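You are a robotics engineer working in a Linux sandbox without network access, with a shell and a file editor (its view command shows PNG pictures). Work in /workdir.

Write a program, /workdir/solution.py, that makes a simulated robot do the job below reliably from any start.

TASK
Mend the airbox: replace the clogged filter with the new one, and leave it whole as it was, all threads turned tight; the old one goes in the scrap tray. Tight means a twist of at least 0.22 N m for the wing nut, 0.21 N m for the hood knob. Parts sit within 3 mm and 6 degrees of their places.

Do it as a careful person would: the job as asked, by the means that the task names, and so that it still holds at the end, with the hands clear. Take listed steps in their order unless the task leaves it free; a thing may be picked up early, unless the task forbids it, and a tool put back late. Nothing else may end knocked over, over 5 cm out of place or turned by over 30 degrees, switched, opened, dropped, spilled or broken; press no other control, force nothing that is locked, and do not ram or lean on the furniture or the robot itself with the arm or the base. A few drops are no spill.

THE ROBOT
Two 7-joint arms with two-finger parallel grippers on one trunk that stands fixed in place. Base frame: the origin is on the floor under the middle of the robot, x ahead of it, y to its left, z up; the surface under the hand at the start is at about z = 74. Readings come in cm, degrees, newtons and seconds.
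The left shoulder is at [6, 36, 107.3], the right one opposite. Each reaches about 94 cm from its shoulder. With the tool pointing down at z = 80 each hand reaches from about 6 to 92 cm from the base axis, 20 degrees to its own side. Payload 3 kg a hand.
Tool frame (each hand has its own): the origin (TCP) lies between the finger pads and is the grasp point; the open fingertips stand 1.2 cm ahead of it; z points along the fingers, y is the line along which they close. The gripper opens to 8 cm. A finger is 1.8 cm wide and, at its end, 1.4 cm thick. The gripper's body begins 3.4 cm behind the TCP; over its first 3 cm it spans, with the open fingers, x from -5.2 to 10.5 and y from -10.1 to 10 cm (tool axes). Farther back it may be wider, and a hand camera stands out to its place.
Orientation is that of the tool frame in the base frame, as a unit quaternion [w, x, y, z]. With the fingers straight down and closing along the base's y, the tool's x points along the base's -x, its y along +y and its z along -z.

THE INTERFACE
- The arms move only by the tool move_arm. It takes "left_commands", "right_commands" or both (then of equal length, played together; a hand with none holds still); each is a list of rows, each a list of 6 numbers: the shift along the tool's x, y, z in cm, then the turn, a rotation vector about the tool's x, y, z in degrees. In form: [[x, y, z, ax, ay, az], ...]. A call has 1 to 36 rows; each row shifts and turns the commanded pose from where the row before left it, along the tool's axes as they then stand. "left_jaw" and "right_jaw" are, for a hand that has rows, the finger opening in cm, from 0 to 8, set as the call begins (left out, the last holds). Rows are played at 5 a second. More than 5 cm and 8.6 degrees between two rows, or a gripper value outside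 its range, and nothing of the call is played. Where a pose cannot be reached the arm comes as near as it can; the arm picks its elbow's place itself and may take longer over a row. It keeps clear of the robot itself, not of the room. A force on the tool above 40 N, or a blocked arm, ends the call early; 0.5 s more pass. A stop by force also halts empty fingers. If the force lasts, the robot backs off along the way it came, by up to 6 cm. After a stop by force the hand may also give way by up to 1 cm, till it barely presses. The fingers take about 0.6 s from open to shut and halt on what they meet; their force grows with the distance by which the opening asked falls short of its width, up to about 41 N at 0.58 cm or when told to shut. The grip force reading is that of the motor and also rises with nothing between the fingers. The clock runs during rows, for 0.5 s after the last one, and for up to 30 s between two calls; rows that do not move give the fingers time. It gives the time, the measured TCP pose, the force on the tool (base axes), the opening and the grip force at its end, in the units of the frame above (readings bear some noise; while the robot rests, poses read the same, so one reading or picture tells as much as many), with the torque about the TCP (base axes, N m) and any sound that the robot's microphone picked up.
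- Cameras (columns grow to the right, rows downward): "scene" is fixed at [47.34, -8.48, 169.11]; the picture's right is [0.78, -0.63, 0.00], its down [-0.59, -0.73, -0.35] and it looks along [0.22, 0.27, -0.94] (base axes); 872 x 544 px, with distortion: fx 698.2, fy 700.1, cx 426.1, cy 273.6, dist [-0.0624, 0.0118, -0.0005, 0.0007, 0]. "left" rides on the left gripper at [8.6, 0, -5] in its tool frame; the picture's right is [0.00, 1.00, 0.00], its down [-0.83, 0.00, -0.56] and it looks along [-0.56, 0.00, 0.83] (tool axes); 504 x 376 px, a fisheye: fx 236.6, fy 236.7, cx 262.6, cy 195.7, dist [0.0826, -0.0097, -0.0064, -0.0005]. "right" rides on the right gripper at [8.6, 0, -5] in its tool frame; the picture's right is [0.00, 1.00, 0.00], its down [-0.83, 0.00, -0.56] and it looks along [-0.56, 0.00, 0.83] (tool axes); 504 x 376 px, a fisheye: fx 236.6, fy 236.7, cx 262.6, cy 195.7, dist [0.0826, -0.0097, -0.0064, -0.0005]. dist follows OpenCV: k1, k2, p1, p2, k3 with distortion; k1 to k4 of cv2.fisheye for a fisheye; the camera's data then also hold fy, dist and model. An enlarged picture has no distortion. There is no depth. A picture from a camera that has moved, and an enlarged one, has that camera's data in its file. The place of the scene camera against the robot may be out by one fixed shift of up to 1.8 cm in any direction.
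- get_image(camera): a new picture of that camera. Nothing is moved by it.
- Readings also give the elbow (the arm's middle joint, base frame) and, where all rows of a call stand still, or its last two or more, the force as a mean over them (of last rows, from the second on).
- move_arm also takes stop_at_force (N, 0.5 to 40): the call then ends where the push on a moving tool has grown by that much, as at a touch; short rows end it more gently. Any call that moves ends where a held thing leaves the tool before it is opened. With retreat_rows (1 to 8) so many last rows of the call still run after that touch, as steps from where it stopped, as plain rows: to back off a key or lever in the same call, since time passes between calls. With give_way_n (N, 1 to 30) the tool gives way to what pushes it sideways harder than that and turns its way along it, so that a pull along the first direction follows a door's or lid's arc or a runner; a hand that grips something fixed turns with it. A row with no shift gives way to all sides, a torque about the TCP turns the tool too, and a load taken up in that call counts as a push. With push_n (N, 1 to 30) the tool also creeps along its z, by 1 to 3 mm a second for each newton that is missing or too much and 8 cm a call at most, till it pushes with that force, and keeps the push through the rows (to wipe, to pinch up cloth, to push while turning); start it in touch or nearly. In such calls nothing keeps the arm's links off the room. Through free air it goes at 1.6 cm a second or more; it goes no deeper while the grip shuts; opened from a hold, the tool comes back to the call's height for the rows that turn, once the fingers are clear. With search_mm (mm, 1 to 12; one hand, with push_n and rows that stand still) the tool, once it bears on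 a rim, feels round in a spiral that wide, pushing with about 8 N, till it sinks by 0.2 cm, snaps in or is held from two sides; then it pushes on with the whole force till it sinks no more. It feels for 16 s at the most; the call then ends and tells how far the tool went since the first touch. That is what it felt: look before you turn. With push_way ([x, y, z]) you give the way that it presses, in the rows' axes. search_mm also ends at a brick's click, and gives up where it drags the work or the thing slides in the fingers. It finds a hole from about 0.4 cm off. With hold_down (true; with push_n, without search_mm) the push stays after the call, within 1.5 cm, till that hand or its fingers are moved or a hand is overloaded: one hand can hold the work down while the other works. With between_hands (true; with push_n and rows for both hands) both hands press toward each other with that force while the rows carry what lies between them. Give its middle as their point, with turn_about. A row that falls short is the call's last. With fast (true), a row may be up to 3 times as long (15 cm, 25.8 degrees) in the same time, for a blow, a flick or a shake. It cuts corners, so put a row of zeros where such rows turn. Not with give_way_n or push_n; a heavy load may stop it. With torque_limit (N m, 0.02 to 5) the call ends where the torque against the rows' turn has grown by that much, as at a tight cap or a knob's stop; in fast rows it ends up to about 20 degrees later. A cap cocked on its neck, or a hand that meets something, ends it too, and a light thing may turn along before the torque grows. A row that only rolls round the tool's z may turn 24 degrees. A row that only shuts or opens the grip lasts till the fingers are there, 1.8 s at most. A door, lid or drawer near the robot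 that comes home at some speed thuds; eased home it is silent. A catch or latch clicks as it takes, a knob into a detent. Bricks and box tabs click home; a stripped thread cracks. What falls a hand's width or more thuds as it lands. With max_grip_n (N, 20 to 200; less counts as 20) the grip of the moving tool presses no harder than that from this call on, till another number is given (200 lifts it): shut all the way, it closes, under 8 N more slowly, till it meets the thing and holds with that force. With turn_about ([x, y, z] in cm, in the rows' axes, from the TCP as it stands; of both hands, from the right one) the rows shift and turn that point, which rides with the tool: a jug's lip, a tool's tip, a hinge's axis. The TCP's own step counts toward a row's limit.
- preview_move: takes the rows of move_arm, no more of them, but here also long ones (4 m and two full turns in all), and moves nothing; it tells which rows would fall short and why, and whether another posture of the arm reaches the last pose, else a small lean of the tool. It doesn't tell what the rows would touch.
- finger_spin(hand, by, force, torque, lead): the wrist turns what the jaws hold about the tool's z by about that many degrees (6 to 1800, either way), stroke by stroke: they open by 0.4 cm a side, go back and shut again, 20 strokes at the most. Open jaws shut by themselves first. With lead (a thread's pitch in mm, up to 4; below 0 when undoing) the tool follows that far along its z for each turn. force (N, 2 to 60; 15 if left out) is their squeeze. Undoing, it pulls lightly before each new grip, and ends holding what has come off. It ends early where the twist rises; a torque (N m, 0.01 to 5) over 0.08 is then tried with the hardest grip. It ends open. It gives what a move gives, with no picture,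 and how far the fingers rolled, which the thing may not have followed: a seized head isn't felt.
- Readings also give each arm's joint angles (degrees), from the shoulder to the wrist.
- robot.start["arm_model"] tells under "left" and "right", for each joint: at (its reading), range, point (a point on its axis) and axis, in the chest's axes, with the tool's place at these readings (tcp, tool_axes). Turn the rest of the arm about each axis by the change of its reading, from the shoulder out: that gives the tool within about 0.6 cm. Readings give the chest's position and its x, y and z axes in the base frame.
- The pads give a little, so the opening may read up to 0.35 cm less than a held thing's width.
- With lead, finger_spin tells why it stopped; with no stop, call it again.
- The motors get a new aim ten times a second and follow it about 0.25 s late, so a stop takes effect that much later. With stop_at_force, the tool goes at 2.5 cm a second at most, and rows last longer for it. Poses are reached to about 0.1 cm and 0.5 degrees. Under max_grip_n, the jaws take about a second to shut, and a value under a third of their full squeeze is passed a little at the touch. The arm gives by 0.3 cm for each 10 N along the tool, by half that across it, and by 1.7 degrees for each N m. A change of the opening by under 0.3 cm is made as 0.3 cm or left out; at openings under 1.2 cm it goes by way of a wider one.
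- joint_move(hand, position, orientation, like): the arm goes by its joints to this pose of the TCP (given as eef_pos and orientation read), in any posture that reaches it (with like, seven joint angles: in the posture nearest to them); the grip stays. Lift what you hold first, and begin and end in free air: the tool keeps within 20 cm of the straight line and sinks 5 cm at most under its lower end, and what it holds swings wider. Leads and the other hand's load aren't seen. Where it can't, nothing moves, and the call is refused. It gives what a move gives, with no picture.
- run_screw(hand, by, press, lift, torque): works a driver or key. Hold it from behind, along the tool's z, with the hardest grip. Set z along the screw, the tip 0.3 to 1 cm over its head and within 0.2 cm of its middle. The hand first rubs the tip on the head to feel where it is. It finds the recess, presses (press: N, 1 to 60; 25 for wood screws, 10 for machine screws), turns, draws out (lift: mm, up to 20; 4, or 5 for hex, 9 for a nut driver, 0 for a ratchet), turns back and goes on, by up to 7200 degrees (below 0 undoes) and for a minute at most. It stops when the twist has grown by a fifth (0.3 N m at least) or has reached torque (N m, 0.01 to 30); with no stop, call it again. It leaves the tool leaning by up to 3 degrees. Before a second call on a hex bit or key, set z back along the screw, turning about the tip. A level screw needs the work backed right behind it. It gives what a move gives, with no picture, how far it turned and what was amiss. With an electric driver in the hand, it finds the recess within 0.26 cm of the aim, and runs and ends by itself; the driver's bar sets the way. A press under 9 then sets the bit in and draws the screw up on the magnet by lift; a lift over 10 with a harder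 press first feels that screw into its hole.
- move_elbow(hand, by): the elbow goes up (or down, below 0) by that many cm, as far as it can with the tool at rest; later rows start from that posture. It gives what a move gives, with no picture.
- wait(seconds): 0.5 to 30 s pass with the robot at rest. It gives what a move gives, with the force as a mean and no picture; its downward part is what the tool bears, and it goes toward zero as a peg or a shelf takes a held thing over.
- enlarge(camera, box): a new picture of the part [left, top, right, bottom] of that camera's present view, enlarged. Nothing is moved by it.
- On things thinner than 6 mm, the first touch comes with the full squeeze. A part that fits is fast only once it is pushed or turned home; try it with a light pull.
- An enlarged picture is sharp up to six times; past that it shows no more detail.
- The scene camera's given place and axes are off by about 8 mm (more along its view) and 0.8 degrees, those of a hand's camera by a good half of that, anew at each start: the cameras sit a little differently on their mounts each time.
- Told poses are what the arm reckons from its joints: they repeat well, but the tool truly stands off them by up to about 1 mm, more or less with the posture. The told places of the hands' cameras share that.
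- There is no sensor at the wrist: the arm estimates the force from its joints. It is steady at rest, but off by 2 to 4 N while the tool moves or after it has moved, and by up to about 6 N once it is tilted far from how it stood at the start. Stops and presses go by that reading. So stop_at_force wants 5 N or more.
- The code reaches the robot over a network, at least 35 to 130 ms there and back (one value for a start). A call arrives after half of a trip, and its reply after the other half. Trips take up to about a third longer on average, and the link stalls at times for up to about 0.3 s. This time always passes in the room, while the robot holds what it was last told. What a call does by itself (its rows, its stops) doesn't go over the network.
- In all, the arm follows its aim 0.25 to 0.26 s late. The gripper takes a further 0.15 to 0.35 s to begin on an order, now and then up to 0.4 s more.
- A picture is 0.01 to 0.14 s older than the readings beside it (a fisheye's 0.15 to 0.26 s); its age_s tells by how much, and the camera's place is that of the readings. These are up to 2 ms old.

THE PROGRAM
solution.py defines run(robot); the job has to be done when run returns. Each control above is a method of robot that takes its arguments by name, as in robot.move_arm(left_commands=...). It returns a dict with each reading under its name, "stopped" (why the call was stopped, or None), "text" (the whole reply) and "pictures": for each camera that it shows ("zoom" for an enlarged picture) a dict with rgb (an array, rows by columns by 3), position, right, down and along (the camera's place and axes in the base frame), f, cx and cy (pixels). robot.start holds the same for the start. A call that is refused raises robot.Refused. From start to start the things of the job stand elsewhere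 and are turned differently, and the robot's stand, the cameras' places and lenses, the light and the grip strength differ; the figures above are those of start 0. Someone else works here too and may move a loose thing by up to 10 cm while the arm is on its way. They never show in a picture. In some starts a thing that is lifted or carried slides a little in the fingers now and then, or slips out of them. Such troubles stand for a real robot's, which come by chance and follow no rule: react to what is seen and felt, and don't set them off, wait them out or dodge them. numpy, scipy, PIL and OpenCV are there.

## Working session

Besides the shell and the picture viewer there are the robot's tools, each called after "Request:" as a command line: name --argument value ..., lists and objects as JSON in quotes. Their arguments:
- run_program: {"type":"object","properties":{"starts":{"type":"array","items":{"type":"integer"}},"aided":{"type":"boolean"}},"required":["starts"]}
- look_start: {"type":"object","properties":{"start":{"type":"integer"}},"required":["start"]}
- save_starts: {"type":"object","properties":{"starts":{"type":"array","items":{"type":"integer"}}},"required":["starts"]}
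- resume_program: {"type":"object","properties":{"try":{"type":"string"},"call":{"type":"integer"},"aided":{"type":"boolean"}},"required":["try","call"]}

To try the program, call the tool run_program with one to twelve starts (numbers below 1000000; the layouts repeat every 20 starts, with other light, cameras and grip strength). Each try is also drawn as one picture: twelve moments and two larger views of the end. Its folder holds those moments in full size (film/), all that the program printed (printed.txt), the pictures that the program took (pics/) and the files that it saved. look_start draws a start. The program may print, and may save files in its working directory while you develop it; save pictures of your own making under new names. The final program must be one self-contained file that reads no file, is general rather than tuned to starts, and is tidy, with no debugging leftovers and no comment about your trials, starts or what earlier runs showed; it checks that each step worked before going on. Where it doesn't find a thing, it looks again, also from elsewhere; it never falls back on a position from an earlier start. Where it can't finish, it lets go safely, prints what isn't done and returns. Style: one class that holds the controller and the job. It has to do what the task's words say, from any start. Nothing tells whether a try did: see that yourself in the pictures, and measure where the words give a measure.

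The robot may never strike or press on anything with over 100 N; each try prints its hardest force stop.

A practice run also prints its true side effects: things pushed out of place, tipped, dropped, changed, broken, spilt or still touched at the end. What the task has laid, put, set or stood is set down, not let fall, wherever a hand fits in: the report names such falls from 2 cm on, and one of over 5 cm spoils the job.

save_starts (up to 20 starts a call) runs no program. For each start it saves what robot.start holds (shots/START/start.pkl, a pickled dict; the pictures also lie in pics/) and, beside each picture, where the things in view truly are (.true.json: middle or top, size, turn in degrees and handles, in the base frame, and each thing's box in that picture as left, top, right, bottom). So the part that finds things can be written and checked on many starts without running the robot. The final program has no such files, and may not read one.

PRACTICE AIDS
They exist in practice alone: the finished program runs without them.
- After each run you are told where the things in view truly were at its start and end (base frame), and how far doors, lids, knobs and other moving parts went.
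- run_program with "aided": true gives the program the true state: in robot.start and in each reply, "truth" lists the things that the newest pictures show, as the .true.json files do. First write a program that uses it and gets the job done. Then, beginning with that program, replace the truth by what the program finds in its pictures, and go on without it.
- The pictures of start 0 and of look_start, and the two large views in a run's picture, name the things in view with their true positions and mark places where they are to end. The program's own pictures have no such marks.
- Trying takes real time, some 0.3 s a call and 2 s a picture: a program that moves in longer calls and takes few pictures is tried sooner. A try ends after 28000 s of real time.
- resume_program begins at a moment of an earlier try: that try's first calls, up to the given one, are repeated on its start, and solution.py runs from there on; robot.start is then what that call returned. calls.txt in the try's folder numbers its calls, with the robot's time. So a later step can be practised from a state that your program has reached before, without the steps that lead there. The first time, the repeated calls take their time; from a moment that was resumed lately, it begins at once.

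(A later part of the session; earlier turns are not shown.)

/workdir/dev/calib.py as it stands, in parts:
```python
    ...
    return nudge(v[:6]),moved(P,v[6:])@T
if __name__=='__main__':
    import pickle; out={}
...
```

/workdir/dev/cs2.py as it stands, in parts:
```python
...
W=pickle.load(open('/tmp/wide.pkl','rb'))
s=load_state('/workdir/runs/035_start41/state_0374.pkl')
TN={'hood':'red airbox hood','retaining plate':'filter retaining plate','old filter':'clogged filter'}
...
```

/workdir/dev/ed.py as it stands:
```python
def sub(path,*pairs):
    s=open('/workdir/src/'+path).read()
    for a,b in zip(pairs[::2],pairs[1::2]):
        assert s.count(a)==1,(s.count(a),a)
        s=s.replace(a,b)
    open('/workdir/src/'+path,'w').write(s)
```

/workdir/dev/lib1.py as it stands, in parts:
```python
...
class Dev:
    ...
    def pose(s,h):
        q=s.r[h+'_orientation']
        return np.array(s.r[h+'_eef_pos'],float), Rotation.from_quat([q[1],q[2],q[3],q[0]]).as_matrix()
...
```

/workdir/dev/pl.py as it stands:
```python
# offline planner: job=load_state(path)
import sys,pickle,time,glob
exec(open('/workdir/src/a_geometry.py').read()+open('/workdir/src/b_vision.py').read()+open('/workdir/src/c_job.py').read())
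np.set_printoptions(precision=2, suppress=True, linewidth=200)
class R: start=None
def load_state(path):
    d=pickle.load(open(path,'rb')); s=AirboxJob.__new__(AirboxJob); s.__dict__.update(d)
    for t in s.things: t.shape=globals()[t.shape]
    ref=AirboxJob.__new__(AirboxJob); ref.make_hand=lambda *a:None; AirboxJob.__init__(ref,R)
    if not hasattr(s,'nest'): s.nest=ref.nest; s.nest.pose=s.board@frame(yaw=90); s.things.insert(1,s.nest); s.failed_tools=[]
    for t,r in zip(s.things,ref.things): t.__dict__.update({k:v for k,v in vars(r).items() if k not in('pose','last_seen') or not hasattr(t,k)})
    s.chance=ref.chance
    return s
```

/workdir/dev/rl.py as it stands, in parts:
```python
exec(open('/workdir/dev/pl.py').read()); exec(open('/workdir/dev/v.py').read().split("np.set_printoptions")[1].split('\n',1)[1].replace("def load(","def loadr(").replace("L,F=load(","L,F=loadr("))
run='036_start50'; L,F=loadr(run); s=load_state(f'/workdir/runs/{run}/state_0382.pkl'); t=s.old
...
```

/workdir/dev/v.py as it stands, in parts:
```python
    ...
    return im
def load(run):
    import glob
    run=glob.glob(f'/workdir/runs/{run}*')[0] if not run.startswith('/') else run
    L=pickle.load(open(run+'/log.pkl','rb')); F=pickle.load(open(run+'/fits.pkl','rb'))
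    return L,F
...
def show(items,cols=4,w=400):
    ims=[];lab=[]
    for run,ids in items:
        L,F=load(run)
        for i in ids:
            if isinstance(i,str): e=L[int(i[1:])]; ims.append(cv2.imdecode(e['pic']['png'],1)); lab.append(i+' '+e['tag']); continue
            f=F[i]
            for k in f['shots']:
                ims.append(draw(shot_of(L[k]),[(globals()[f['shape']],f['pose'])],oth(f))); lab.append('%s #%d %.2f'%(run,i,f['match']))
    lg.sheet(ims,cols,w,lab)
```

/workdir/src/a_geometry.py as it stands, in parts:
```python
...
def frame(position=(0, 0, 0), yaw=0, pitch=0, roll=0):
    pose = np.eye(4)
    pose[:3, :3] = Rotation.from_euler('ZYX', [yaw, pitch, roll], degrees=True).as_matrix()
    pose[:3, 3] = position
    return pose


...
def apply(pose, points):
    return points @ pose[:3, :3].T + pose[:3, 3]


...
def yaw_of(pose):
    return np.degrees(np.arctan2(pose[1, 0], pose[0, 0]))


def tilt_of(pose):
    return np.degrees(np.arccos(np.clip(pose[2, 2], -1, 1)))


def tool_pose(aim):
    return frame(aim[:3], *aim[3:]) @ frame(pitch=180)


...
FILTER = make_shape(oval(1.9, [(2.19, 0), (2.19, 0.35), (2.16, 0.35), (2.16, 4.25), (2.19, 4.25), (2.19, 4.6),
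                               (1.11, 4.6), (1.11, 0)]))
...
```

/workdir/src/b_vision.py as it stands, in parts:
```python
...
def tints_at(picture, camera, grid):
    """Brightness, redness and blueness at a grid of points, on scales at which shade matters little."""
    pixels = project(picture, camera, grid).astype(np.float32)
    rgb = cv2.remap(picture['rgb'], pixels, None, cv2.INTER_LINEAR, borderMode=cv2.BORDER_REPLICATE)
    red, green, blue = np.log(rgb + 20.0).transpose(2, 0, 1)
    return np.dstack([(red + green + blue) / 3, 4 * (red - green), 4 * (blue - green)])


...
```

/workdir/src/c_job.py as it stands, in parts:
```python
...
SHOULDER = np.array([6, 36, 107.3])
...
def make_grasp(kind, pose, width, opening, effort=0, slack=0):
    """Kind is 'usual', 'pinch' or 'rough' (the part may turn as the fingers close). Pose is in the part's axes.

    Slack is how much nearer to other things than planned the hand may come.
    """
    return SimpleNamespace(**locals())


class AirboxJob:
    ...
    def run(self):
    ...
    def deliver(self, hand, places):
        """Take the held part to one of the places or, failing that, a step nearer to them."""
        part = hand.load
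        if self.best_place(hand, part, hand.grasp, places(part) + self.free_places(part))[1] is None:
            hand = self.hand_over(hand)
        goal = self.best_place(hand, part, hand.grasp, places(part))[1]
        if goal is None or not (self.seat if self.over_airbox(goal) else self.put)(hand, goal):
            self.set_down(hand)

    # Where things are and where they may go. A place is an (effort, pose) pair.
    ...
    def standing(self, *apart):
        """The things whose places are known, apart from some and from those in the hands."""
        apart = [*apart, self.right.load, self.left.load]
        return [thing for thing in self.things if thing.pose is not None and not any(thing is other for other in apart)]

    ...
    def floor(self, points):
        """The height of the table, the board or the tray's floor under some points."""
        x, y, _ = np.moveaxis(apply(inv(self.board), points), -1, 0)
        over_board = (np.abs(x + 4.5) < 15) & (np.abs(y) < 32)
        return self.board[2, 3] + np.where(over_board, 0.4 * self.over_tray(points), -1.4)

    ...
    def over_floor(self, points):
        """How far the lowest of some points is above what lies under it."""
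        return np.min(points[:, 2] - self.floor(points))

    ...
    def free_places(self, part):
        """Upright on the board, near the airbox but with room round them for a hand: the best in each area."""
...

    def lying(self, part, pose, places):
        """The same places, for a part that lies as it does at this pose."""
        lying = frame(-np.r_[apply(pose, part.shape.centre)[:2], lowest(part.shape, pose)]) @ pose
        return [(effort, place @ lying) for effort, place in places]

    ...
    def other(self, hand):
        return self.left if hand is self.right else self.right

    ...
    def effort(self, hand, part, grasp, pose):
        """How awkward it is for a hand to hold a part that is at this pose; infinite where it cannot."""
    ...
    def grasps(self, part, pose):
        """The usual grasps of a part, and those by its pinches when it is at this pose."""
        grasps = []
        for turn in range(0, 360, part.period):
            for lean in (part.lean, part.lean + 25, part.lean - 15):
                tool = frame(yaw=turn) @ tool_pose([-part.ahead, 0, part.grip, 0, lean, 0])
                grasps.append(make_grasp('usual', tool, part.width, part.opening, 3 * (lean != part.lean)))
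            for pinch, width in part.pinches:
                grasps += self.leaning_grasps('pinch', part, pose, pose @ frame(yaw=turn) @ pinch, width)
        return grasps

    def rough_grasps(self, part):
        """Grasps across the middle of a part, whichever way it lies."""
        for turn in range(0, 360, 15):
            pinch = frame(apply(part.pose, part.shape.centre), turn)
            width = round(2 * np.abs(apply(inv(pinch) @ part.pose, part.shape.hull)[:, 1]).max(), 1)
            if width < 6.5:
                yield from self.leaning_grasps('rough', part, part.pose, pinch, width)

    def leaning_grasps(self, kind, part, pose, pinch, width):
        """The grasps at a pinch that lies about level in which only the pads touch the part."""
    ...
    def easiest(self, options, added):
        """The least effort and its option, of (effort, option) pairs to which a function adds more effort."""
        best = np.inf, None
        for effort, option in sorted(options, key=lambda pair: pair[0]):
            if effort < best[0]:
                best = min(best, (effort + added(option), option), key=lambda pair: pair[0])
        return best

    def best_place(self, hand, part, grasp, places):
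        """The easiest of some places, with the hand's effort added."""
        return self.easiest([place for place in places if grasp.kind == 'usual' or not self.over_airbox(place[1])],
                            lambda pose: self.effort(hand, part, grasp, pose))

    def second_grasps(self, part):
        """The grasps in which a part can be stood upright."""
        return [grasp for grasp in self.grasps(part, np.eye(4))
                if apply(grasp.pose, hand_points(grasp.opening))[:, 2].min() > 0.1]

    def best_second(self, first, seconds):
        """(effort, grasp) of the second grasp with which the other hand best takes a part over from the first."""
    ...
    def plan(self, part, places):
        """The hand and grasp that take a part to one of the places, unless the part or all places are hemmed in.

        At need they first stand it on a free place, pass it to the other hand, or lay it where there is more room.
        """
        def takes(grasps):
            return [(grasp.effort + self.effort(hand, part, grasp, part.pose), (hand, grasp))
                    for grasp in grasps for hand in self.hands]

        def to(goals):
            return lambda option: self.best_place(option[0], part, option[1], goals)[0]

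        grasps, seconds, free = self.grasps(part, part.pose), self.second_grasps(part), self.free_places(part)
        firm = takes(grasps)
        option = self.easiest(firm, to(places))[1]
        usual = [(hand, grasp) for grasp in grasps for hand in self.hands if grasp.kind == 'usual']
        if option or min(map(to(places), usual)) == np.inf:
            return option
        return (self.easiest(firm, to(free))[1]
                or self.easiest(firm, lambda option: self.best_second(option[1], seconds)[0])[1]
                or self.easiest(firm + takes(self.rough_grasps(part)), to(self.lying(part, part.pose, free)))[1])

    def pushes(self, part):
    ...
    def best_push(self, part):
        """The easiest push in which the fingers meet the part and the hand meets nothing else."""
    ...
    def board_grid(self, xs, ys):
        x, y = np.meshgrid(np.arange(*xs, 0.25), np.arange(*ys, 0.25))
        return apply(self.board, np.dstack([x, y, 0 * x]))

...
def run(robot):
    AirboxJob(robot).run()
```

View /tmp/m1.png

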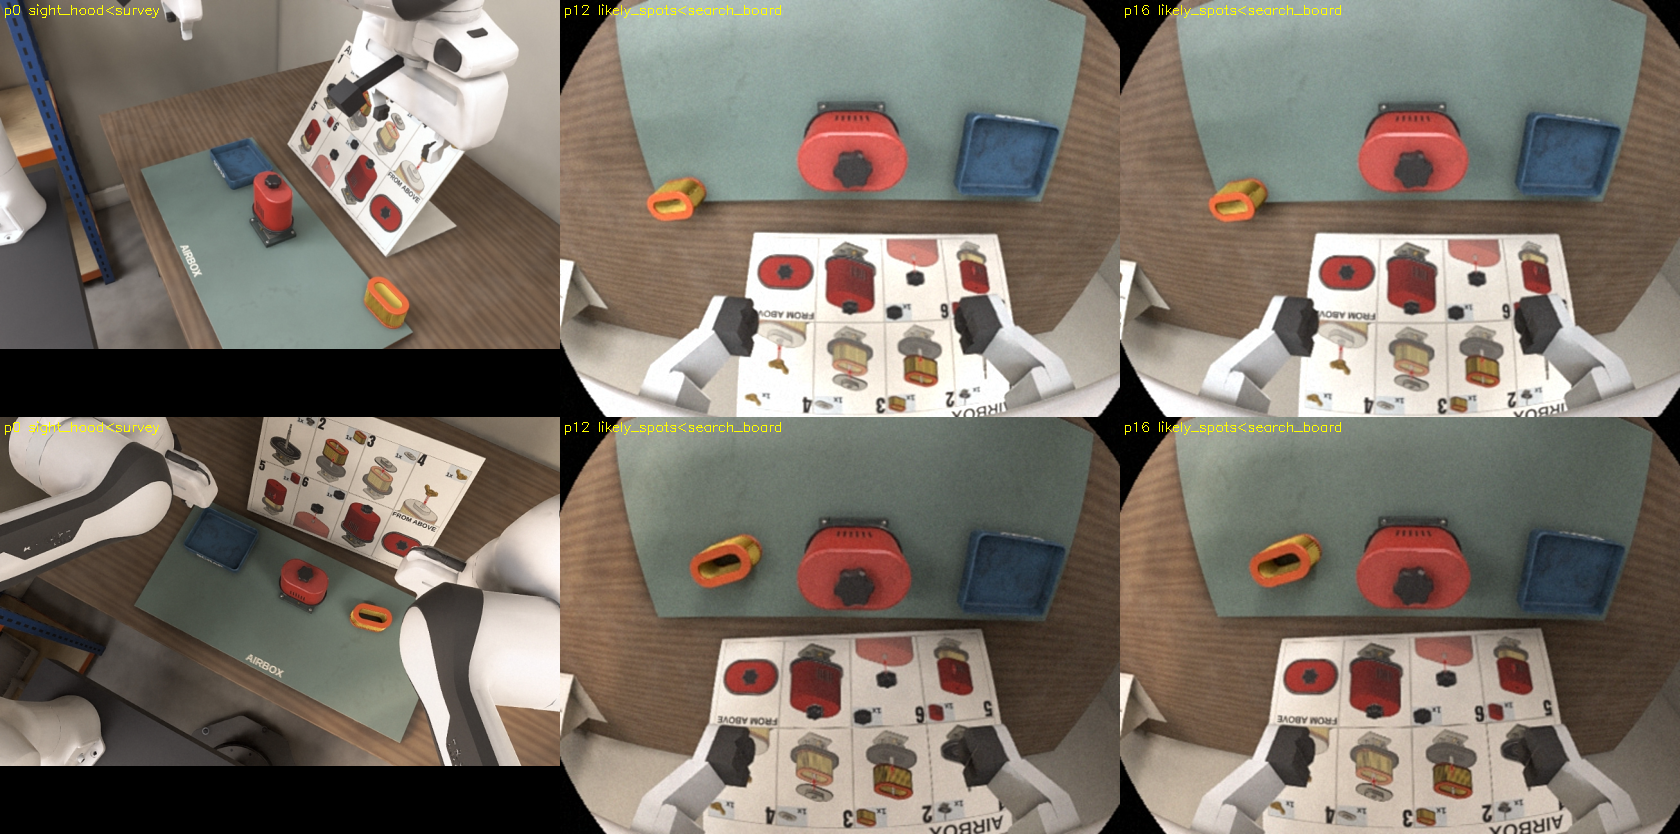

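```bash
cd /workdir; for r in 036_start50 038_start59 036_start44 038_start55; do echo $r; grep -v "fit#" runs/$r/dev.txt | sed -n '/STEP 8/,/STEP 9/p' | grep "found\|plan\|PUSH\|!!\|DROP" | cut -c1-150; done
cat > dev/sim.py <<'E'
exec(open('/workdir/dev/pl.py').read())
import json
class Sim(AirboxJob):
    def __init__(s,board,new,rng=None,pdrop=0):
        s.make_hand=lambda name,side: SimpleNamespace(name=name,side=side,shoulder=SHOULDER*[1,-side,1],load=None,grasp=None,stuck=False)
        class Rb: start=None; Refused=KeyError
        super().__init__(Rb); s.rng=rng; s.pdrop=pdrop; s.ops=[]
        s.board=frame((*board,75.45)); s.base.pose=s.nest.pose=s.board@frame(yaw=90)
        for p in (s.old,s.plate,s.nut,s.hood,s.knob): p.pose=s.base.pose@frame((0,0,p.seat))
        s.tray.pose=s.board@frame((2.5,21.5,0),90); s.new.pose=s.board@frame((*new[:2],0),new[2])
    def survey(s): return True
    def find(s,t): return True
    def views(s,*a): return None
    def locate_base(s,*a): pass
    def park(s,h): pass
    def withdraw(s): pass
    def held(s,h): return h.load.pose
    def loosen(s,h,p): p.pose=s.base.pose@frame((0,0,p.thread_top))
    def take_off_thread(s,h,p):
        g=min((g for g in s.grasps(p,p.pose) if g.kind=='usual'),key=lambda g:g.effort+s.effort(h,p,g,p.pose)); s.pick(h,p,g)
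    def screw_down(s,h,p,m): p.pose=s.base.pose@frame((0,0,p.seat)); return True
    def pick(s,h,p,g):
        h.load,h.grasp,p.fallen=p,make_grasp(g.kind,g.pose,g.width,g.opening,slack=0.3),False
        s.ops.append('%s:%s%s'%(p.name.split()[-1] if p.shape is not FILTER else p.name[:3],h.name[0],'' if g.kind=='usual' else '-'+g.kind))
    def lift(s,h): pass
    def where(s,p): return '(%.0f,%.0f,%.0f|%.0f)'%(*(apply(p.pose,p.shape.centre)-s.board[:3,3])[:2],yaw_of(p.pose),tilt_of(p.pose))
    def fall(s,h,goal):
        p=h.load
        if not s.pdrop or s.rng.random()>s.pdrop: return
        f=s.rng.random(); c=f*goal[:3,3]+(1-f)*p.pose[:3,3]
        for k in range(200):
            rest=p.rests[0 if s.rng.random()<0.6 else s.rng.integers(len(p.rests))]
            if p is s.hood and 120<tilt_of(rest)<170: continue
            xy=c[:2]+s.rng.normal(0,1+0.05*k,2); pose=frame((*xy,s.floor(np.r_[xy,0])),s.rng.uniform(0,360))@rest
            P=apply(pose,p.shape.points); bad=s.over_floor(P)<-0.1 or np.ptp(s.floor(P))>0.1
            for t in s.standing(p,s.tray):
                H=ConvexHull(apply(t.pose,t.shape.hull)) if t is not s.base else ConvexHull(apply(t.pose,t.shape.hull[t.shape.hull[:,2]<5]))
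                bad=bad or ((P@H.equations[:,:3].T+H.equations[:,3]).max(1)<0).any()
            if not bad: break
        p.pose,h.load,p.fallen=pose,None,not p.thread_top; s.ops.append('DROP'+s.where(p)); raise InterruptedError('slip')
    def put(s,h,goal,leeway=0.6):
        s.fall(h,goal); h.load.pose=goal; s.ops[-1]+=s.where(h.load); h.load=None; return True
    def seat(s,h,goal):
        s.fall(h,goal); h.load.pose=goal; h.load=None; return True
    def hand_over(s,g):
        t,p=s.other(g),g.load; gr=s.best_second(g.grasp,s.second_grasps(p))[1]
        if not gr: s.ops.append('noHO'); return g
        g.load=None; s.ops.append('HO'); s.pick(t,p,gr); return t
    def push_out(s,p):
        push=s.best_push(p)
        if push: p.pose=frame(push[2]*7/9)@p.pose; s.ops.append('PUSH'+s.where(p))
        return bool(push)
def go(board,new,**kw):
    import io,contextlib
    s=Sim(board,new,**kw); t=time.time(); out=io.StringIO()
    with contextlib.redirect_stdout(out): s.run()
    ok='Done' in out.getvalue(); n=len(s.ops)
    return ok,s.ops,time.time()-t,out.getvalue()
LAY=[((65,10),(-5.8,-17.3,-41)),((50,-10),(5.6,-20.3,-164)),((70,-5),(-5.4,-20.8,70)),((70,5),(-0.5,-13.9,-30)),((70,5),(7.3,-12.9,151)),((60,-10),(5.3,-12,-179)),((70,-10),(-0.2,-15.5,-80)),((50,-5),(3.6,-26.2,12)),((70,-10),(-4.2,-18,-125)),((50,-5),(-4.3,-19.7,-34)),((60,10),(8.5,-17.7,99)),((65,-5),(-0.6,-21.3,124)),((70,5),(-3.5,-20,91)),((70,0),(1.9,-23.2,-97)),((60,10),(-2.7,-16.4,12)),((65,5),(4.4,-12.9,66)),((65,0),(-5,-15.2,-34)),((55,5),(8.6,-26.1,95)),((55,5),(1,-15.7,103)),((50,-10),(9,-10.8,75))]
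if __name__=='__main__':
    mode=sys.argv[1]; a,b=int(sys.argv[2]),int(sys.argv[3])
    for i in range(a,b):
        rng=np.random.default_rng(i)
        board,new=LAY[i%20] if mode!='rand' else ((rng.choice([50,55,60,65,70]),rng.choice([-10,-5,0,5,10])),(rng.uniform(-7,9.5),rng.uniform(-27,-10.5),rng.uniform(-180,180)))
        ok,ops,t,txt=go(board,new,rng=rng,pdrop=0.2*(mode=='drop'))
        print(i,'OK' if ok else 'FAIL',len(ops),'%.0fs'%t,tuple(map(int,board)),np.round(new),' '.join(ops[:40]) if len(ops)>10 or not ok else '',txt.split('\n')[-2][:60] if not ok else '',flush=True)
E
(OMP_NUM_THREADS=1 python3 dev/sim.py lay 0 10 > /tmp/s1.txt 2>&1 & OMP_NUM_THREADS=1 python3 dev/sim.py lay 10 20 > /tmp/s2.txt 2>&1; wait); cat /tmp/s1.txt /tmp/s2.txt | cut -c1-700
```

```text
036_start50
   found new filter [  8.5  -17.63  -0.  ] err [-0.02 -0.01  0.07] yaw 0 tilt 0/0
   plan NONE none new filter 0.6s
   plan NONE none new filter 0.7s
   plan NONE none new filter 0.6s
   plan NONE none new filter 0.7s
   plan NONE none new filter 0.7s
   plan NONE none new filter 0.5s
   PUSH True 19s
   found new filter [  3.42 -21.53  -0.  ] err [-0.01 -0.01  0.07] yaw -0 tilt 0/0
   plan right usual w4.34 [ 63.47 -12.81  79.17  93.65 -25.    -0.  ] bend 23 new filter 0.3s
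   found new filter [-0.09 -0.08  4.16] err [-0.02 -0.05  0.03] yaw -1 tilt 0/0
038_start59
   found new filter [  8.98 -10.8   -0.  ] err [ 0.04 -0.04  0.04] yaw -0 tilt 0/0
   plan NONE none new filter 0.8s
   plan NONE none new filter 0.8s
   plan NONE none new filter 0.9s
   plan NONE none new filter 1.1s
   plan NONE none new filter 1.2s
   plan NONE none new filter 0.7s
   PUSH True 22s
   found new filter [  7.85 -17.41  -0.  ] err [ 0.01 -0.05  0.04] yaw -1 tilt 0/0
   plan NONE none new filter 0.4s
   plan NONE none new filter 0.4s
   plan NONE none new filter 0.3s
   plan NONE none new filter 0.4s
   plan NONE none new filter 0.4s
   plan NONE none new filter 0.4s
   PUSH True 19s
   found new filter [  7.07 -26.13  -0.  ] err [ 0.03 -0.08  0.04] yaw -1 tilt 0/0
   plan right rough w6.40 [ 57.13 -36.18  78.69  30.    -0.     0.  ] bend 21 new filter 1.5s
[442 886s 972r]   DROP new filter travel 0.68 [ -5.59 -16.83  14.1 ]
[444 888s 974r]   !! the new filter slipped out of the fingers
   found new filter [ -5.61 -16.74  -0.  ] err [0.05 0.02 0.04] yaw 0 tilt 0/0
   plan NONE none new filter 0.9s
   plan NONE none new filter 1.1s
   plan right usual w4.34 [ 43.3  -27.09  79.14  15.03 -25.    -0.  ] bend -34 new filter 0.4s
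   found hood [ -6.13 -22.42  -0.  ] err [ 0.03 -0.06  0.09] yaw 0 tilt 0/0
   plan right pinch w5.77 [ 45.53 -32.45  81.74   0.32  -0.    -0.  ] bend 15 hood 3.7s
   found new filter [ -5.62 -16.75  -0.  ] err [0.04 0.01 0.04] yaw 0 tilt 0/0
   plan right pinch w4.34 [ 46.18 -26.32  78.99  15.14  40.    -0.  ] bend 68 new filter 0.5s
   found new filter [ -0.09 -14.96  -0.  ] err [-0.03 -0.01  0.04] yaw -0 tilt 0/0
   plan right usual w4.34 [ 50.57 -26.05  79.14 119.83 -25.    -0.  ] bend 31 new filter 0.7s
   found new filter [-0.03 -0.09  4.16] err [ 0.03 -0.03 -0.  ] yaw 0 tilt 0/0
036_start44
   found new filter [  7.26 -12.99  -0.  ] err [-0.    0.04  0.1 ] yaw -1 tilt 0/0
   plan right usual w4.34 [ 76.26  -7.26  79.2  -29.71 -25.     0.  ] bend 28 new filter 0.6s
[426 854s 856r]   DROP new filter lift 0.96 [  7.29 -13.07  13.69]
[428 856s 857r]   !! the new filter slipped out of the fingers
   found new filter [  7.26 -13.02  -0.  ] err [-0.    0.01  0.1 ] yaw -1 tilt 0/0
   plan right usual w4.34 [ 76.26  -7.3   79.2  -29.66 -25.     0.  ] bend 28 new filter 0.4s
   found new filter [-0.05  0.03  4.15] err [-0.01  0.06  0.05] yaw 0 tilt 0/0
038_start55
   found new filter [  4.47 -12.86  -0.  ] err [-0.06  0.02 -0.02] yaw 1 tilt 0/0
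   plan right usual w4.34 [ 68.87  -8.98  79.08  66.55 -25.    -0.  ] bend 13 new filter 0.3s
   found new filter [-0.03  0.09  4.2 ] err [-0.16 -0.03 -0.02] yaw -1 tilt 0/0
0 OK 10 8s (65, 10) [ -6. -17. -41.]  
1 FAIL 21 13s (50, -10) [   6.  -20. -164.] knob:l(-12,0,60|0) hood:r(-12,-25,0|0) nut:r(-12,10,0|0) plate:l(-12,20,180|0) old:l(2,22,-150|0) new:r(0,-18,180|0) new:r(0,-18,180|0) new:r(0,-18,180|0) new:r(0,-18,180|0) new:r(0,-18,180|0) new:r(0,-18,180|0) new:r(0,-18,180|0) new:r(0,-18,180|0) new:r(0,-18,180|0) new:r(0,-18,180|0) new:r(0,-18,180|0) new:r(0,-18,180|0) new:r(0,-18,180|0) new:r(0,-18,180|0) new:r(0,-18,180|0) new:r(0,-18,180|0) Stopped: could not fit the new filter. Not done: fit the new
2 OK 10 8s (70, -5) [ -5. -21.  70.]  
3 OK 10 7s (70, 5) [ -0. -14. -30.]  
4 OK 10 7s (70, 5) [  7. -13. 151.]  
5 OK 10 8s (60, -10) [   5.  -12. -179.]  
6 OK 10 7s (70, -10) [ -0. -16. -80.]  
7 OK 10 8s (50, -5) [  4. -26.  12.]  
8 OK 10 7s (70, -10) [  -4.  -18. -125.]  
9 OK 10 10s (50, -5) [ -4. -20. -34.]  
10 OK 11 18s (60, 10) [  8. -18.  99.] knob:r(-12,0,120|0) hood:r(-12,-20,0|0) nut:l(-12,10,180|0) plate:l(-12,20,180|0) old:l(2,22,90|0) PUSH(5,-24,99|0) new:l plate:l nut:l hood:r knob:r 
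11 OK 10 8s (65, -5) [ -1. -21. 124.]  
12 OK 10 7s (70, 5) [ -4. -20.  91.]  
13 OK 10 7s (70, 0) [  2. -23. -97.]  
14 OK 10 8s (60, 10) [ -3. -16.  12.]  
15 OK 10 8s (65, 5) [  4. -13.  66.]  
16 OK 10 8s (65, 0) [ -5. -15. -34.]  
17 OK 11 19s (55, 5) [  9. -26.  95.] knob:l(-12,0,60|0) hood:r(-12,-20,0|0) nut:r(-12,10,0|0) plate:l(-12,20,180|0) old:l(2,22,90|0) PUSH(5,-20,95|0) new:l plate:l nut:r hood:r knob:r 
18 OK 10 9s (55, 5) [  1. -16. 103.]  
19 OK 12 19s (50, -10) [  9. -11.  75.] knob:l(-12,0,60|0) hood:r(-6,-22,0|0) nut:r(-12,10,0|0) plate:l(-12,20,180|0) old:l(2,22,-150|0) PUSH(6,-17,75|0) new:r(-12,-12,-30|0) new:r plate:l nut:r hood:r knob:l 
```

```bash
cd /workdir; python3 - <<'E'
exec(open('/workdir/dev/ed.py').read())
sub('c_job.py',
'''        goal = self.best_place(hand, part, hand.grasp, places(part))[1]
        if goal is None or not''','''        goal = self.best_place(hand, part, hand.grasp, places(part))[1]
        if goal is None:
            goal = self.best_place(hand, part, hand.grasp, self.stopovers(part, places(part)))[1]
        if goal is None or not''',
'''    def lying(self, part, pose, places):
''','''    def stopovers(self, part, places):
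        """Free places, with the effort added of going on from there to one of some others; none if all are hemmed in."""
        ways = [(grasp.effort + self.best_place(hand, part, grasp, places)[0], hand, grasp)
                for hand in self.hands for grasp in self.usual_grasps(part)]
        ways = [way for way in ways if way[0] < np.inf]
        return [(effort + min(40, *(last + self.effort(hand, part, grasp, pose) for last, hand, grasp in ways)), pose)
                for effort, pose in self.free_places(part) if ways]

    def lying(self, part, pose, places):
''',
'''        """The usual grasps of a part, and those by its pinches when it is at this pose."""
        grasps = []
        for turn in range(0, 360, part.period):
            for lean in (part.lean, part.lean + 25, part.lean - 15):
                tool = frame(yaw=turn) @ tool_pose([-part.ahead, 0, part.grip, 0, lean, 0])
                grasps.append(make_grasp('usual', tool, part.width, part.opening, 3 * (lean != part.lean)))
            for pinch, width in part.pinches:
                grasps += self.leaning_grasps('pinch', part, pose, pose @ frame(yaw=turn) @ pinch, width)
        return grasps
''','''        """The usual grasps of a part, and those by its pinches when it is at this pose."""
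        grasps = self.usual_grasps(part)
        for turn, (pinch, width) in itertools.product(range(0, 360, part.period), part.pinches):
            grasps += self.leaning_grasps('pinch', part, pose, pose @ frame(yaw=turn) @ pinch, width)
        return grasps

    def usual_grasps(self, part):
        return [make_grasp('usual', frame(yaw=turn) @ tool_pose([-part.ahead, 0, part.grip, 0, part.lean + lean, 0]),
                           part.width, part.opening, 3 * (lean != 0))
                for turn in range(0, 360, part.period) for lean in (0, 25, -15)]
''',
'''        grasps, seconds, free = self.grasps(part, part.pose), self.second_grasps(part), self.free_places(part)
        firm = takes(grasps)
        option = self.easiest(firm, to(places))[1]
        usual = [(hand, grasp) for grasp in grasps for hand in self.hands if grasp.kind == 'usual']
        if option or min(map(to(places), usual)) == np.inf:
            return option
        return (self.easiest(firm, to(free))[1]
                or self.easiest(firm, lambda option: self.best_second(option[1], seconds)[0])[1]
                or self.easiest(firm + takes(self.rough_grasps(part)), to(self.lying(part, part.pose, free)))[1])
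''','''        firm = takes(self.grasps(part, part.pose))
        direct = self.easiest(firm, to(places))[1]
        stopovers = [] if direct else self.stopovers(part, places)
        if not stopovers:
            return direct
        seconds, lying = self.second_grasps(part), self.lying(part, part.pose, self.free_places(part))
        return (self.easiest(firm, to(stopovers))[1]
                or self.easiest(firm, lambda option: self.best_second(option[1], seconds)[0])[1]
                or self.easiest(firm + takes(self.rough_grasps(part)), to(lying))[1])
''')
E
(OMP_NUM_THREADS=1 python3 dev/sim.py lay 0 10 > /tmp/s1.txt 2>&1 & OMP_NUM_THREADS=1 python3 dev/sim.py lay 10 20 > /tmp/s2.txt 2>&1; wait); cat /tmp/s1.txt /tmp/s2.txt | cut -c1-700
(OMP_NUM_THREADS=1 timeout 400 python3 dev/sim.py rand 0 40 > /tmp/s1.txt 2>&1 & OMP_NUM_THREADS=1 timeout 400 python3 dev/sim.py rand 40 80 > /tmp/s2.txt 2>&1; wait); cat /tmp/s1.txt /tmp/s2.txt | grep -v "OK 10 " | cut -c1-700; cat /tmp/s1.txt /tmp/s2.txt | wc -l
```

```text
0 OK 10 9s (65, 10) [ -6. -17. -41.]  
1 OK 11 9s (50, -10) [   6.  -20. -164.] knob:l(-12,0,60|0) hood:r(-12,-25,0|0) nut:r(-12,10,0|0) plate:l(-12,20,180|0) old:l(2,22,-150|0) new:r(0,-10,-90|0) new:r plate:l nut:r hood:r knob:l 
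2 OK 10 7s (70, -5) [ -5. -21.  70.]  
3 OK 10 7s (70, 5) [ -0. -14. -30.]  
4 OK 10 7s (70, 5) [  7. -13. 151.]  
5 OK 10 7s (60, -10) [   5.  -12. -179.]  
6 OK 10 7s (70, -10) [ -0. -16. -80.]  
7 OK 10 8s (50, -5) [  4. -26.  12.]  
8 OK 10 7s (70, -10) [  -4.  -18. -125.]  
9 OK 10 8s (50, -5) [ -4. -20. -34.]  
10 OK 11 18s (60, 10) [  8. -18.  99.] knob:r(-12,0,120|0) hood:r(-12,-20,0|0) nut:l(-12,10,180|0) plate:l(-12,20,180|0) old:l(2,22,90|0) PUSH(5,-24,99|0) new:l plate:l nut:l hood:r knob:r 
11 OK 10 7s (65, -5) [ -1. -21. 124.]  
12 OK 10 8s (70, 5) [ -4. -20.  91.]  
13 OK 10 7s (70, 0) [  2. -23. -97.]  
14 OK 10 7s (60, 10) [ -3. -16.  12.]  
15 OK 10 7s (65, 5) [  4. -13.  66.]  
16 OK 10 7s (65, 0) [ -5. -15. -34.]  
17 OK 11 18s (55, 5) [  9. -26.  95.] knob:l(-12,0,60|0) hood:r(-12,-20,0|0) nut:r(-12,10,0|0) plate:l(-12,20,180|0) old:l(2,22,90|0) PUSH(5,-20,95|0) new:l plate:l nut:r hood:r knob:r 
18 OK 10 8s (55, 5) [  1. -16. 103.]  
19 OK 12 20s (50, -10) [  9. -11.  75.] knob:l(-12,0,60|0) hood:r(-6,-22,0|0) nut:r(-12,10,0|0) plate:l(-12,20,180|0) old:l(2,22,-150|0) PUSH(6,-17,75|0) new:r(-6,8,-30|0) new:r plate:l nut:r hood:r knob:l 
7 OK 11 16s (70, 5) [  8. -14. -99.] knob:l(-12,0,120|0) hood:l(-12,-20,180|0) nut:l(-12,10,180|0) plate:l(-12,20,180|0) old:l(2,22,-150|0) PUSH(4,-20,-99|0) new:r plate:l nut:l hood:l knob:l 
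8 OK 12 20s (65, -5) [  9. -22. 104.] knob:r(-12,0,60|0) hood:r(-12,-20,0|0) nut:r(-12,10,0|0) plate:l(-12,20,180|0) old:l(2,22,-150|0) PUSH(6,-16,104|0) new:r-pinch(0,-25,-30|0) new:r plate:l nut:r hood:r knob:r 
12 OK 11 9s (65, -5) [   9.  -24. -115.] knob:r(-12,0,60|0) hood:r(-12,-20,0|0) nut:r(-12,10,0|0) plate:l(-12,20,180|0) old:l(2,22,-150|0) new:r-rough(0,-25,-60|0) new:r plate:l nut:r hood:r knob:r 
13 OK 11 19s (70, 10) [  7. -14. -86.] knob:l(-12,0,60|0) hood:l(-12,-20,180|0) nut:l(-12,10,180|0) plate:l(-12,20,180|0) old:l(2,22,-150|0) PUSH(4,-20,-86|0) new:r plate:l nut:l hood:l knob:l 
21 OK 11 10s (55, 5) [   3.  -15. -148.] knob:l(-12,0,60|0) hood:r(-12,-25,0|0) nut:r(-12,10,0|0) plate:l(-12,20,180|0) old:l(2,22,90|0) new:l(0,-18,0|0) new:r plate:l nut:r hood:r knob:r 
47 OK 11 10s (50, 5) [   5.  -19. -143.] knob:r(-12,0,120|0) hood:r(-12,-25,0|0) nut:r(-12,10,0|0) plate:l(-12,-8,180|0) old:l(2,22,90|0) new:r(0,-18,180|0) new:r plate:l nut:r hood:r knob:r 
53 OK 11 10s (65, -10) [  5. -22. 156.] knob:r(-12,0,60|0) hood:r(-12,-20,0|0) nut:r(-12,10,0|0) plate:r(-12,20,0|0) old:r(2,22,-0|0) new:r(0,-25,-60|0) new:r plate:r nut:r hood:r knob:r 
55 OK 11 14s (70, 10) [  7. -23. -97.] knob:l(-12,0,60|0) hood:l(-12,-20,180|0) nut:l(-12,10,180|0) plate:l(-12,20,180|0) old:l(2,22,-150|0) PUSH(4,-17,-97|0) new:l plate:l nut:l hood:l knob:l 
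58 OK 11 10s (60, -5) [   8.  -23. -105.] knob:r(-12,0,120|0) hood:r(-12,-20,0|0) nut:l(-12,10,180|0) plate:l(-12,20,180|0) old:r(2,22,-0|0) new:r-rough(0,-25,-30|0) new:r plate:l nut:r hood:r knob:r 
62 OK 11 10s (60, 5) [  5. -14. -76.] knob:l(-12,0,120|0) hood:r(-12,-22,0|0) nut:r(-12,10,0|0) plate:l(-12,20,180|0) old:l(2,22,90|0) new:l(0,-18,-120|0) new:l plate:l nut:l hood:r knob:l 
70 OK 11 11s (65, -5) [  5. -22. 167.] knob:r(-12,0,60|0) hood:r(-12,-20,0|0) nut:r(-12,10,0|0) plate:l(-12,20,180|0) old:l(2,22,-150|0) new:r-pinch(0,-18,150|0) new:r plate:l nut:r hood:r knob:r 
71 OK 11 9s (70, -5) [  2. -14.  49.] knob:r(-12,0,120|0) hood:r(-12,-25,0|0) nut:r(-12,10,0|0) plate:r(-12,18,0|0) old:l(2,22,-150|0) new:r(-12,-10,0|0) new:l plate:r nut:r hood:r knob:r 
76 OK 11 22s (60, 10) [  9. -16.  80.] knob:r(-12,0,120|0) hood:r(-12,-20,0|0) nut:l(-12,10,180|0) plate:l(-12,20,180|0) old:l(2,22,90|0) PUSH(6,-22,80|0) new:r plate:l nut:l hood:r knob:r 
78 OK 11 9s (65, 0) [  8. -18. 121.] knob:r(-12,-0,120|0) hood:r(-12,-20,0|0) nut:r(-12,10,0|0) plate:l(-12,20,180|0) old:l(2,22,-150|0) new:r-pinch(0,-25,-60|0) new:r plate:l nut:r hood:r knob:r 
80
```

```bash
cd /workdir; (OMP_NUM_THREADS=1 timeout 570 python3 dev/sim.py drop 0 100 > /tmp/s1.txt 2>&1 & OMP_NUM_THREADS=1 timeout 570 python3 dev/sim.py drop 100 200 > /tmp/s2.txt 2>&1; wait); cat /tmp/s1.txt /tmp/s2.txt | grep -v " OK 1[0-6] " | cut -c1-900; cat /tmp/s1.txt /tmp/s2.txt | wc -l;  cat /tmp/s1.txt /tmp/s2.txt | grep -o DROP | wc -l
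```

```text
0 FAIL 4 259s (65, 10) [ -6. -17. -41.] knob:l(-12,0,120|0) hood:l(-12,20,180|0) nut:r DROP(5,-1,-176|0) Stopped: could not take off the wing nut. Not done: take off
2 OK 22 22s (70, -5) [ -5. -21.  70.] knob:r(-12,0,120|0) hood:r(-12,18,0|0) nut:r(-12,-8,0|0) plate:r DROP(-6,-9,57|180) plate:r-pinch HO plate:l(-12,-15,180|0) old:l DROP(2,9,-12|0) PUSH(-5,9,-12|0) old:l(2,22,-0|0) new:r plate:r DROP(-7,-9,115|0) plate:r-pinch(-6,-15,30|0) plate:r nut:r hood:r DROP(-10,17,-54|0) hood:r knob:r 
102 OK 33 46s (70, -5) [ -5. -21.  70.] knob:r DROP(-7,1,-39|44) knob:l-rough noHO(-12,0,-39|44) knob:l-pinch(-12,0,-60|0) hood:r(-12,18,0|0) nut:r DROP(-5,-3,80|90) nut:l-rough noHO(-11,-8,50|90) nut:r-rough noHO DROP(-11,-9,102|90) nut:r-rough noHO(-12,-8,12|90) nut:r-rough noHO(-12,-8,12|90) nut:r-rough noHO DROP(-13,-7,-8|0) plate:r(-12,-15,-30|0) old:l(2,22,90|0) new:r DROP(-4,-15,37|180) new:r-pinch HO new:l plate:r DROP(-10,-16,-158|0) plate:l nut:r hood:r knob:r 
103 OK 22 37s (70, 5) [ -0. -14. -30.] knob:l(-12,0,120|0) hood:l(-12,20,180|0) nut:l DROP(-11,-7,-25|90) nut:r-rough noHO(-12,-22,-25|90) nut:r-pinch HO nut:l-pinch(-12,-8,90|0) plate:l(-12,-18,180|0) old:l(2,22,90|0) new:l plate:l nut:r-pinch DROP(-11,-9,71|0) nut:r DROP(-4,-4,-18|0) PUSH(-4,-11,-18|0) nut:r-pinch(-12,-12,0|0) nut:l hood:l knob:l 
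106 OK 21 20s (70, -10) [ -0. -16. -80.] knob:r(-12,0,120|0) hood:r DROP(-1,9,167|0) hood:r-pinch(-12,20,180|0) nut:r DROP(0,-9,-71|180) new:r(-12,-18,120|0) nut:r-rough noHO(0,-25,-41|180) nut:r-pinch HO nut:l(-12,5,-60|0) plate:r(0,-25,30|0) old:l(2,22,90|0) new:r plate:r nut:l hood:l knob:r DROP(-7,1,-176|0) knob:r 
107 OK 19 13s (50, -5) [  4. -26.  12.] knob:r(-12,0,60|0) hood:l(-12,20,180|0) nut:l(-12,-10,180|0) plate:r(0,-12,60|0) old:l(2,22,90|0) new:r DROP(3,-17,-146|0) new:r plate:r nut:l DROP(-9,-9,-21|132) nut:l-rough noHO(-12,-10,-21|132) nut:l-pinch HO nut:r-pinch(0,-20,0|0) nut:r hood:l knob:r 
108 OK 18 11s (70, -10) [  -4.  -18. -125.] knob:r(-12,0,120|0) hood:r(-12,20,0|0) nut:r DROP(-5,-4,26|0) plate:r(-12,-10,0|0) old:l DROP(2,20,-40|0) old:l(2,22,180|0) new:r plate:r nut:l-pinch(-12,-10,0|0) nut:r hood:r DROP(-10,17,129|0) hood:r DROP(-8,12,46|0) hood:r knob:r 
110 OK 30 54s (60, 10) [  8. -18.  99.] knob:r(-12,0,120|0) hood:r(-12,-20,0|0) nut:l(-12,10,180|0) plate:l(-12,20,180|0) old:l(2,22,90|0) PUSH(5,-24,99|0) new:l plate:l DROP(-2,7,137|90) plate:l-rough noHO(-12,20,-163|90) plate:l-rough noHO(-12,20,-163|90) plate:l-rough noHO(-12,20,-163|90) plate:l-rough noHO(-12,20,-163|90) plate:l-rough noHO(-12,20,-163|90) plate:l-rough noHO(-12,20,-163|90) plate:l-rough noHO(-12,20,-163|90) plate:l-rough noHO DROP(-12,18,-160|0) plate:l nut:l hood:r knob:r 
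112 OK 29 66s (70, 5) [ -4. -20.  91.] knob:l DROP(-11,2,118|180) knob:r-pinch HO knob:l(-12,0,-60|0) hood:l(-12,20,180|0) nut:l(-12,-8,180|0) plate:l DROP(-10,-13,-177|0) plate:r DROP(-11,-22,81|90) plate:r-rough noHO(-12,-25,51|90) plate:r-rough noHO DROP(-14,-24,-160|0) plate:r(-12,-25,180|0) old:l(2,22,90|0) new:r plate:r DROP(-1,-8,175|180) PUSH(2,-14,175|180) plate:r-pinch HO plate:l-pinch(-12,-18,180|0) plate:l nut:l hood:l knob:l 
113 OK 20 25s (70, 0) [  2. -23. -97.] knob:r DROP(-6,-2,-179|90) knob:r-rough noHO DROP(-8,-0,-159|0) hood:l(-12,20,180|0) nut:r(-12,-10,0|0) plate:r(-12,-20,0|0) old:l(2,22,90|0) new:r DROP(-4,-7,-12|90) new:r-pinch HO new:l DROP(-5,-9,-56|0) new:r plate:r nut:r hood:l knob:r 
17
48
```

```bash
cd /workdir; cat > dev/lf.py <<'E'
exec(open('/workdir/dev/pl.py').read()); exec(open('/workdir/dev/v.py').read().split("np.set_printoptions")[1].split('\n',1)[1].replace("def load(","def loadr(").replace("L,F=load(","L,F=loadr("))
import os
if not os.path.exists('/tmp/first.pkl'):
    W=[]
    for d in sorted(glob.glob('/workdir/runs/03[3-8]_start*')):
        try: L=pickle.load(open(d+'/log.pkl','rb'))
        except Exception: continue
        es=[e for e in L[:20] if 'likely' in e['tag']]
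        if es and 'airbox leaflet' in L[min(len(L)-1,20)]['truth'] and len(L)>12 and L[0]['hand']=='scene': W.append(dict(es[0],run=d[-11:],leaf=L[min(len(L)-1,20)]['truth']['airbox leaflet']))
    pickle.dump(W,open('/tmp/first.pkl','wb'))
W=pickle.load(open('/tmp/first.pkl','rb'))
s=load_state('/workdir/runs/035_start41/state_0374.pkl'); ims=[];lab=[]
for e in W:
    pic=dict(e['pic']); pic['rgb']=cv2.imdecode(pic['png'],1); s.board=e['board']
    g=s.board_grid((11,24),(-42,42))-[0,0,1.4]
    T=tints_at(pic,e['camera'],g); b=np.median(tints_at(pic,e['camera'],s.board_grid((-15,8),(-30,30))),axis=(0,1))
    D=T-b; lf=e['leaf']; P=frame([*lf['centre'][:2],74],lf['yaw']+90); loc=apply(inv(P),g)
    inside=(loc[...,0]>-9.65+0.5)&(loc[...,0]<-9.65+1.2)&(abs(loc[...,1])<20); out=(loc[...,0]<-9.65-0.7)|(abs(loc[...,1])>26)
    print(e['run'],'in',np.percentile(D[inside][:,0],[2,50]),np.median(D[inside],0)[1:],'out',np.percentile(D[out][:,0],[50,99,100]),np.median(D[out],0)[1:])
    im=np.clip(128+150*D[...,:1].repeat(3,2),0,255).astype(np.uint8); im[abs(loc[...,0]+9.65)<0.13]=(255,0,0); ims.append(np.ascontiguousarray(im.transpose(1,0,2))); lab.append(e['run'])
cv2.imwrite('/tmp/m1.png',cv2.resize(np.vstack([np.hstack(ims[i:i+4]) for i in range(0,len(ims)//4*4,4)]),None,fx=1.3,fy=1.8)[...,::-1])
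E
python3 dev/lf.py
```

```text
033_start41 in [-0.87  0.27] [0.59 0.01] out [-0.32  0.34  0.42] [ 1.09 -0.46]
033_start42 in [-0.71  0.34] [0.58 0.05] out [-0.3   0.17  0.56] [ 1.08 -0.42]
033_start43 in [0.34 0.43] [0.56 0.02] out [-0.29  0.01  0.08] [ 1.06 -0.45]
033_start44 in [0.08 0.38] [0.57 0.04] out [-0.27  0.09  0.5 ] [ 1.07 -0.44]
033_start45 in [-0.    0.35] [0.61 0.03] out [-0.31 -0.09  0.18] [ 1.09 -0.47]
033_start46 in [-0.66  0.3 ] [0.58 0.  ] out [-0.29  0.23  0.59] [ 1.06 -0.48]
033_start47 in [-0.73  0.34] [0.52 0.1 ] out [-0.34 -0.05  0.11] [ 1.05 -0.42]
033_start48 in [-0.32  0.37] [0.57 0.04] out [-0.28 -0.03  0.28] [ 1.09 -0.44]
033_start49 in [-0.6  0.4] [ 0.55 -0.01] out [-0.29 -0.04  0.02] [ 1.   -0.48]
033_start50 in [-0.51  0.47] [0.57 0.03] out [-0.09  0.5   0.57] [ 1.06 -0.43]
033_start51 in [-0.82  0.32] [0.59 0.02] out [-0.28 -0.04  0.02] [ 1.09 -0.47]
033_start52 in [-0.67  0.33] [0.62 0.01] out [-0.25  0.16  0.56] [ 1.1  -0.46]
035_start41 in [0.22 0.39] [0.5  0.01] out [-0.46 -0.09  0.54] [ 1.   -0.49]
035_start43 in [0.23 0.42] [0.54 0.01] out [-0.39 -0.12 -0.02] [ 1.02 -0.47]
035_start45 in [0.23 0.42] [0.55 0.03] out [-0.38 -0.18 -0.02] [ 1.06 -0.48]
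035_start48 in [0.29 0.43] [0.52 0.04] out [-0.34 -0.13 -0.07] [ 1.05 -0.47]
035_start49 in [0.19 0.49] [0.53 0.01] out [-0.33 -0.12 -0.04] [ 0.99 -0.48]
035_start52 in [0.12 0.37] [0.56 0.01] out [-0.37 -0.02  0.1 ] [ 1.05 -0.47]
036_start42 in [0.19 0.42] [0.54 0.04] out [-0.4  -0.14 -0.04] [ 1.04 -0.44]
036_start44 in [0.18 0.45] [0.53 0.03] out [-0.36  0.03  0.19] [ 1.01 -0.47]
036_start46 in [0.18 0.39] [ 0.53 -0.01] out [-0.37 -0.2  -0.11] [ 1.03 -0.49]
036_start47 in [0.17 0.38] [0.46 0.08] out [-0.41 -0.13 -0.06] [ 0.97 -0.42]
036_start50 in [0.13 0.45] [0.56 0.02] out [-0.16  0.09  0.45] [ 1.02 -0.42]
036_start51 in [0.24 0.38] [0.54 0.01] out [-0.42 -0.1   0.47] [ 1.04 -0.48]
038_start53 in [0.06 0.5 ] [0.54 0.03] out [-0.23 -0.01  0.07] [ 1.06 -0.45]
038_start54 in [0.2  0.48] [0.53 0.04] out [-0.36 -0.04  0.03] [ 1.02 -0.4 ]
038_start55 in [0.08 0.43] [0.56 0.02] out [-0.25 -0.09  0.49] [ 1.05 -0.44]
038_start56 in [0.26 0.5 ] [0.53 0.03] out [-0.35 -0.12 -0.03] [ 1.03 -0.46]
038_start57 in [0.23 0.48] [0.48 0.05] out [-0.34 -0.    0.22] [ 1.07 -0.48]
038_start58 in [-0.43  0.43] [0.52 0.05] out [-0.32  0.08  0.14] [ 1.   -0.42]
038_start59 in [0.17 0.41] [0.55 0.03] out [-0.38 -0.08  0.06] [ 1.04 -0.46]
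038_start80 in [0.04 0.41] [0.57 0.02] out [-0.34 -0.13 -0.05] [ 1.05 -0.46]
```

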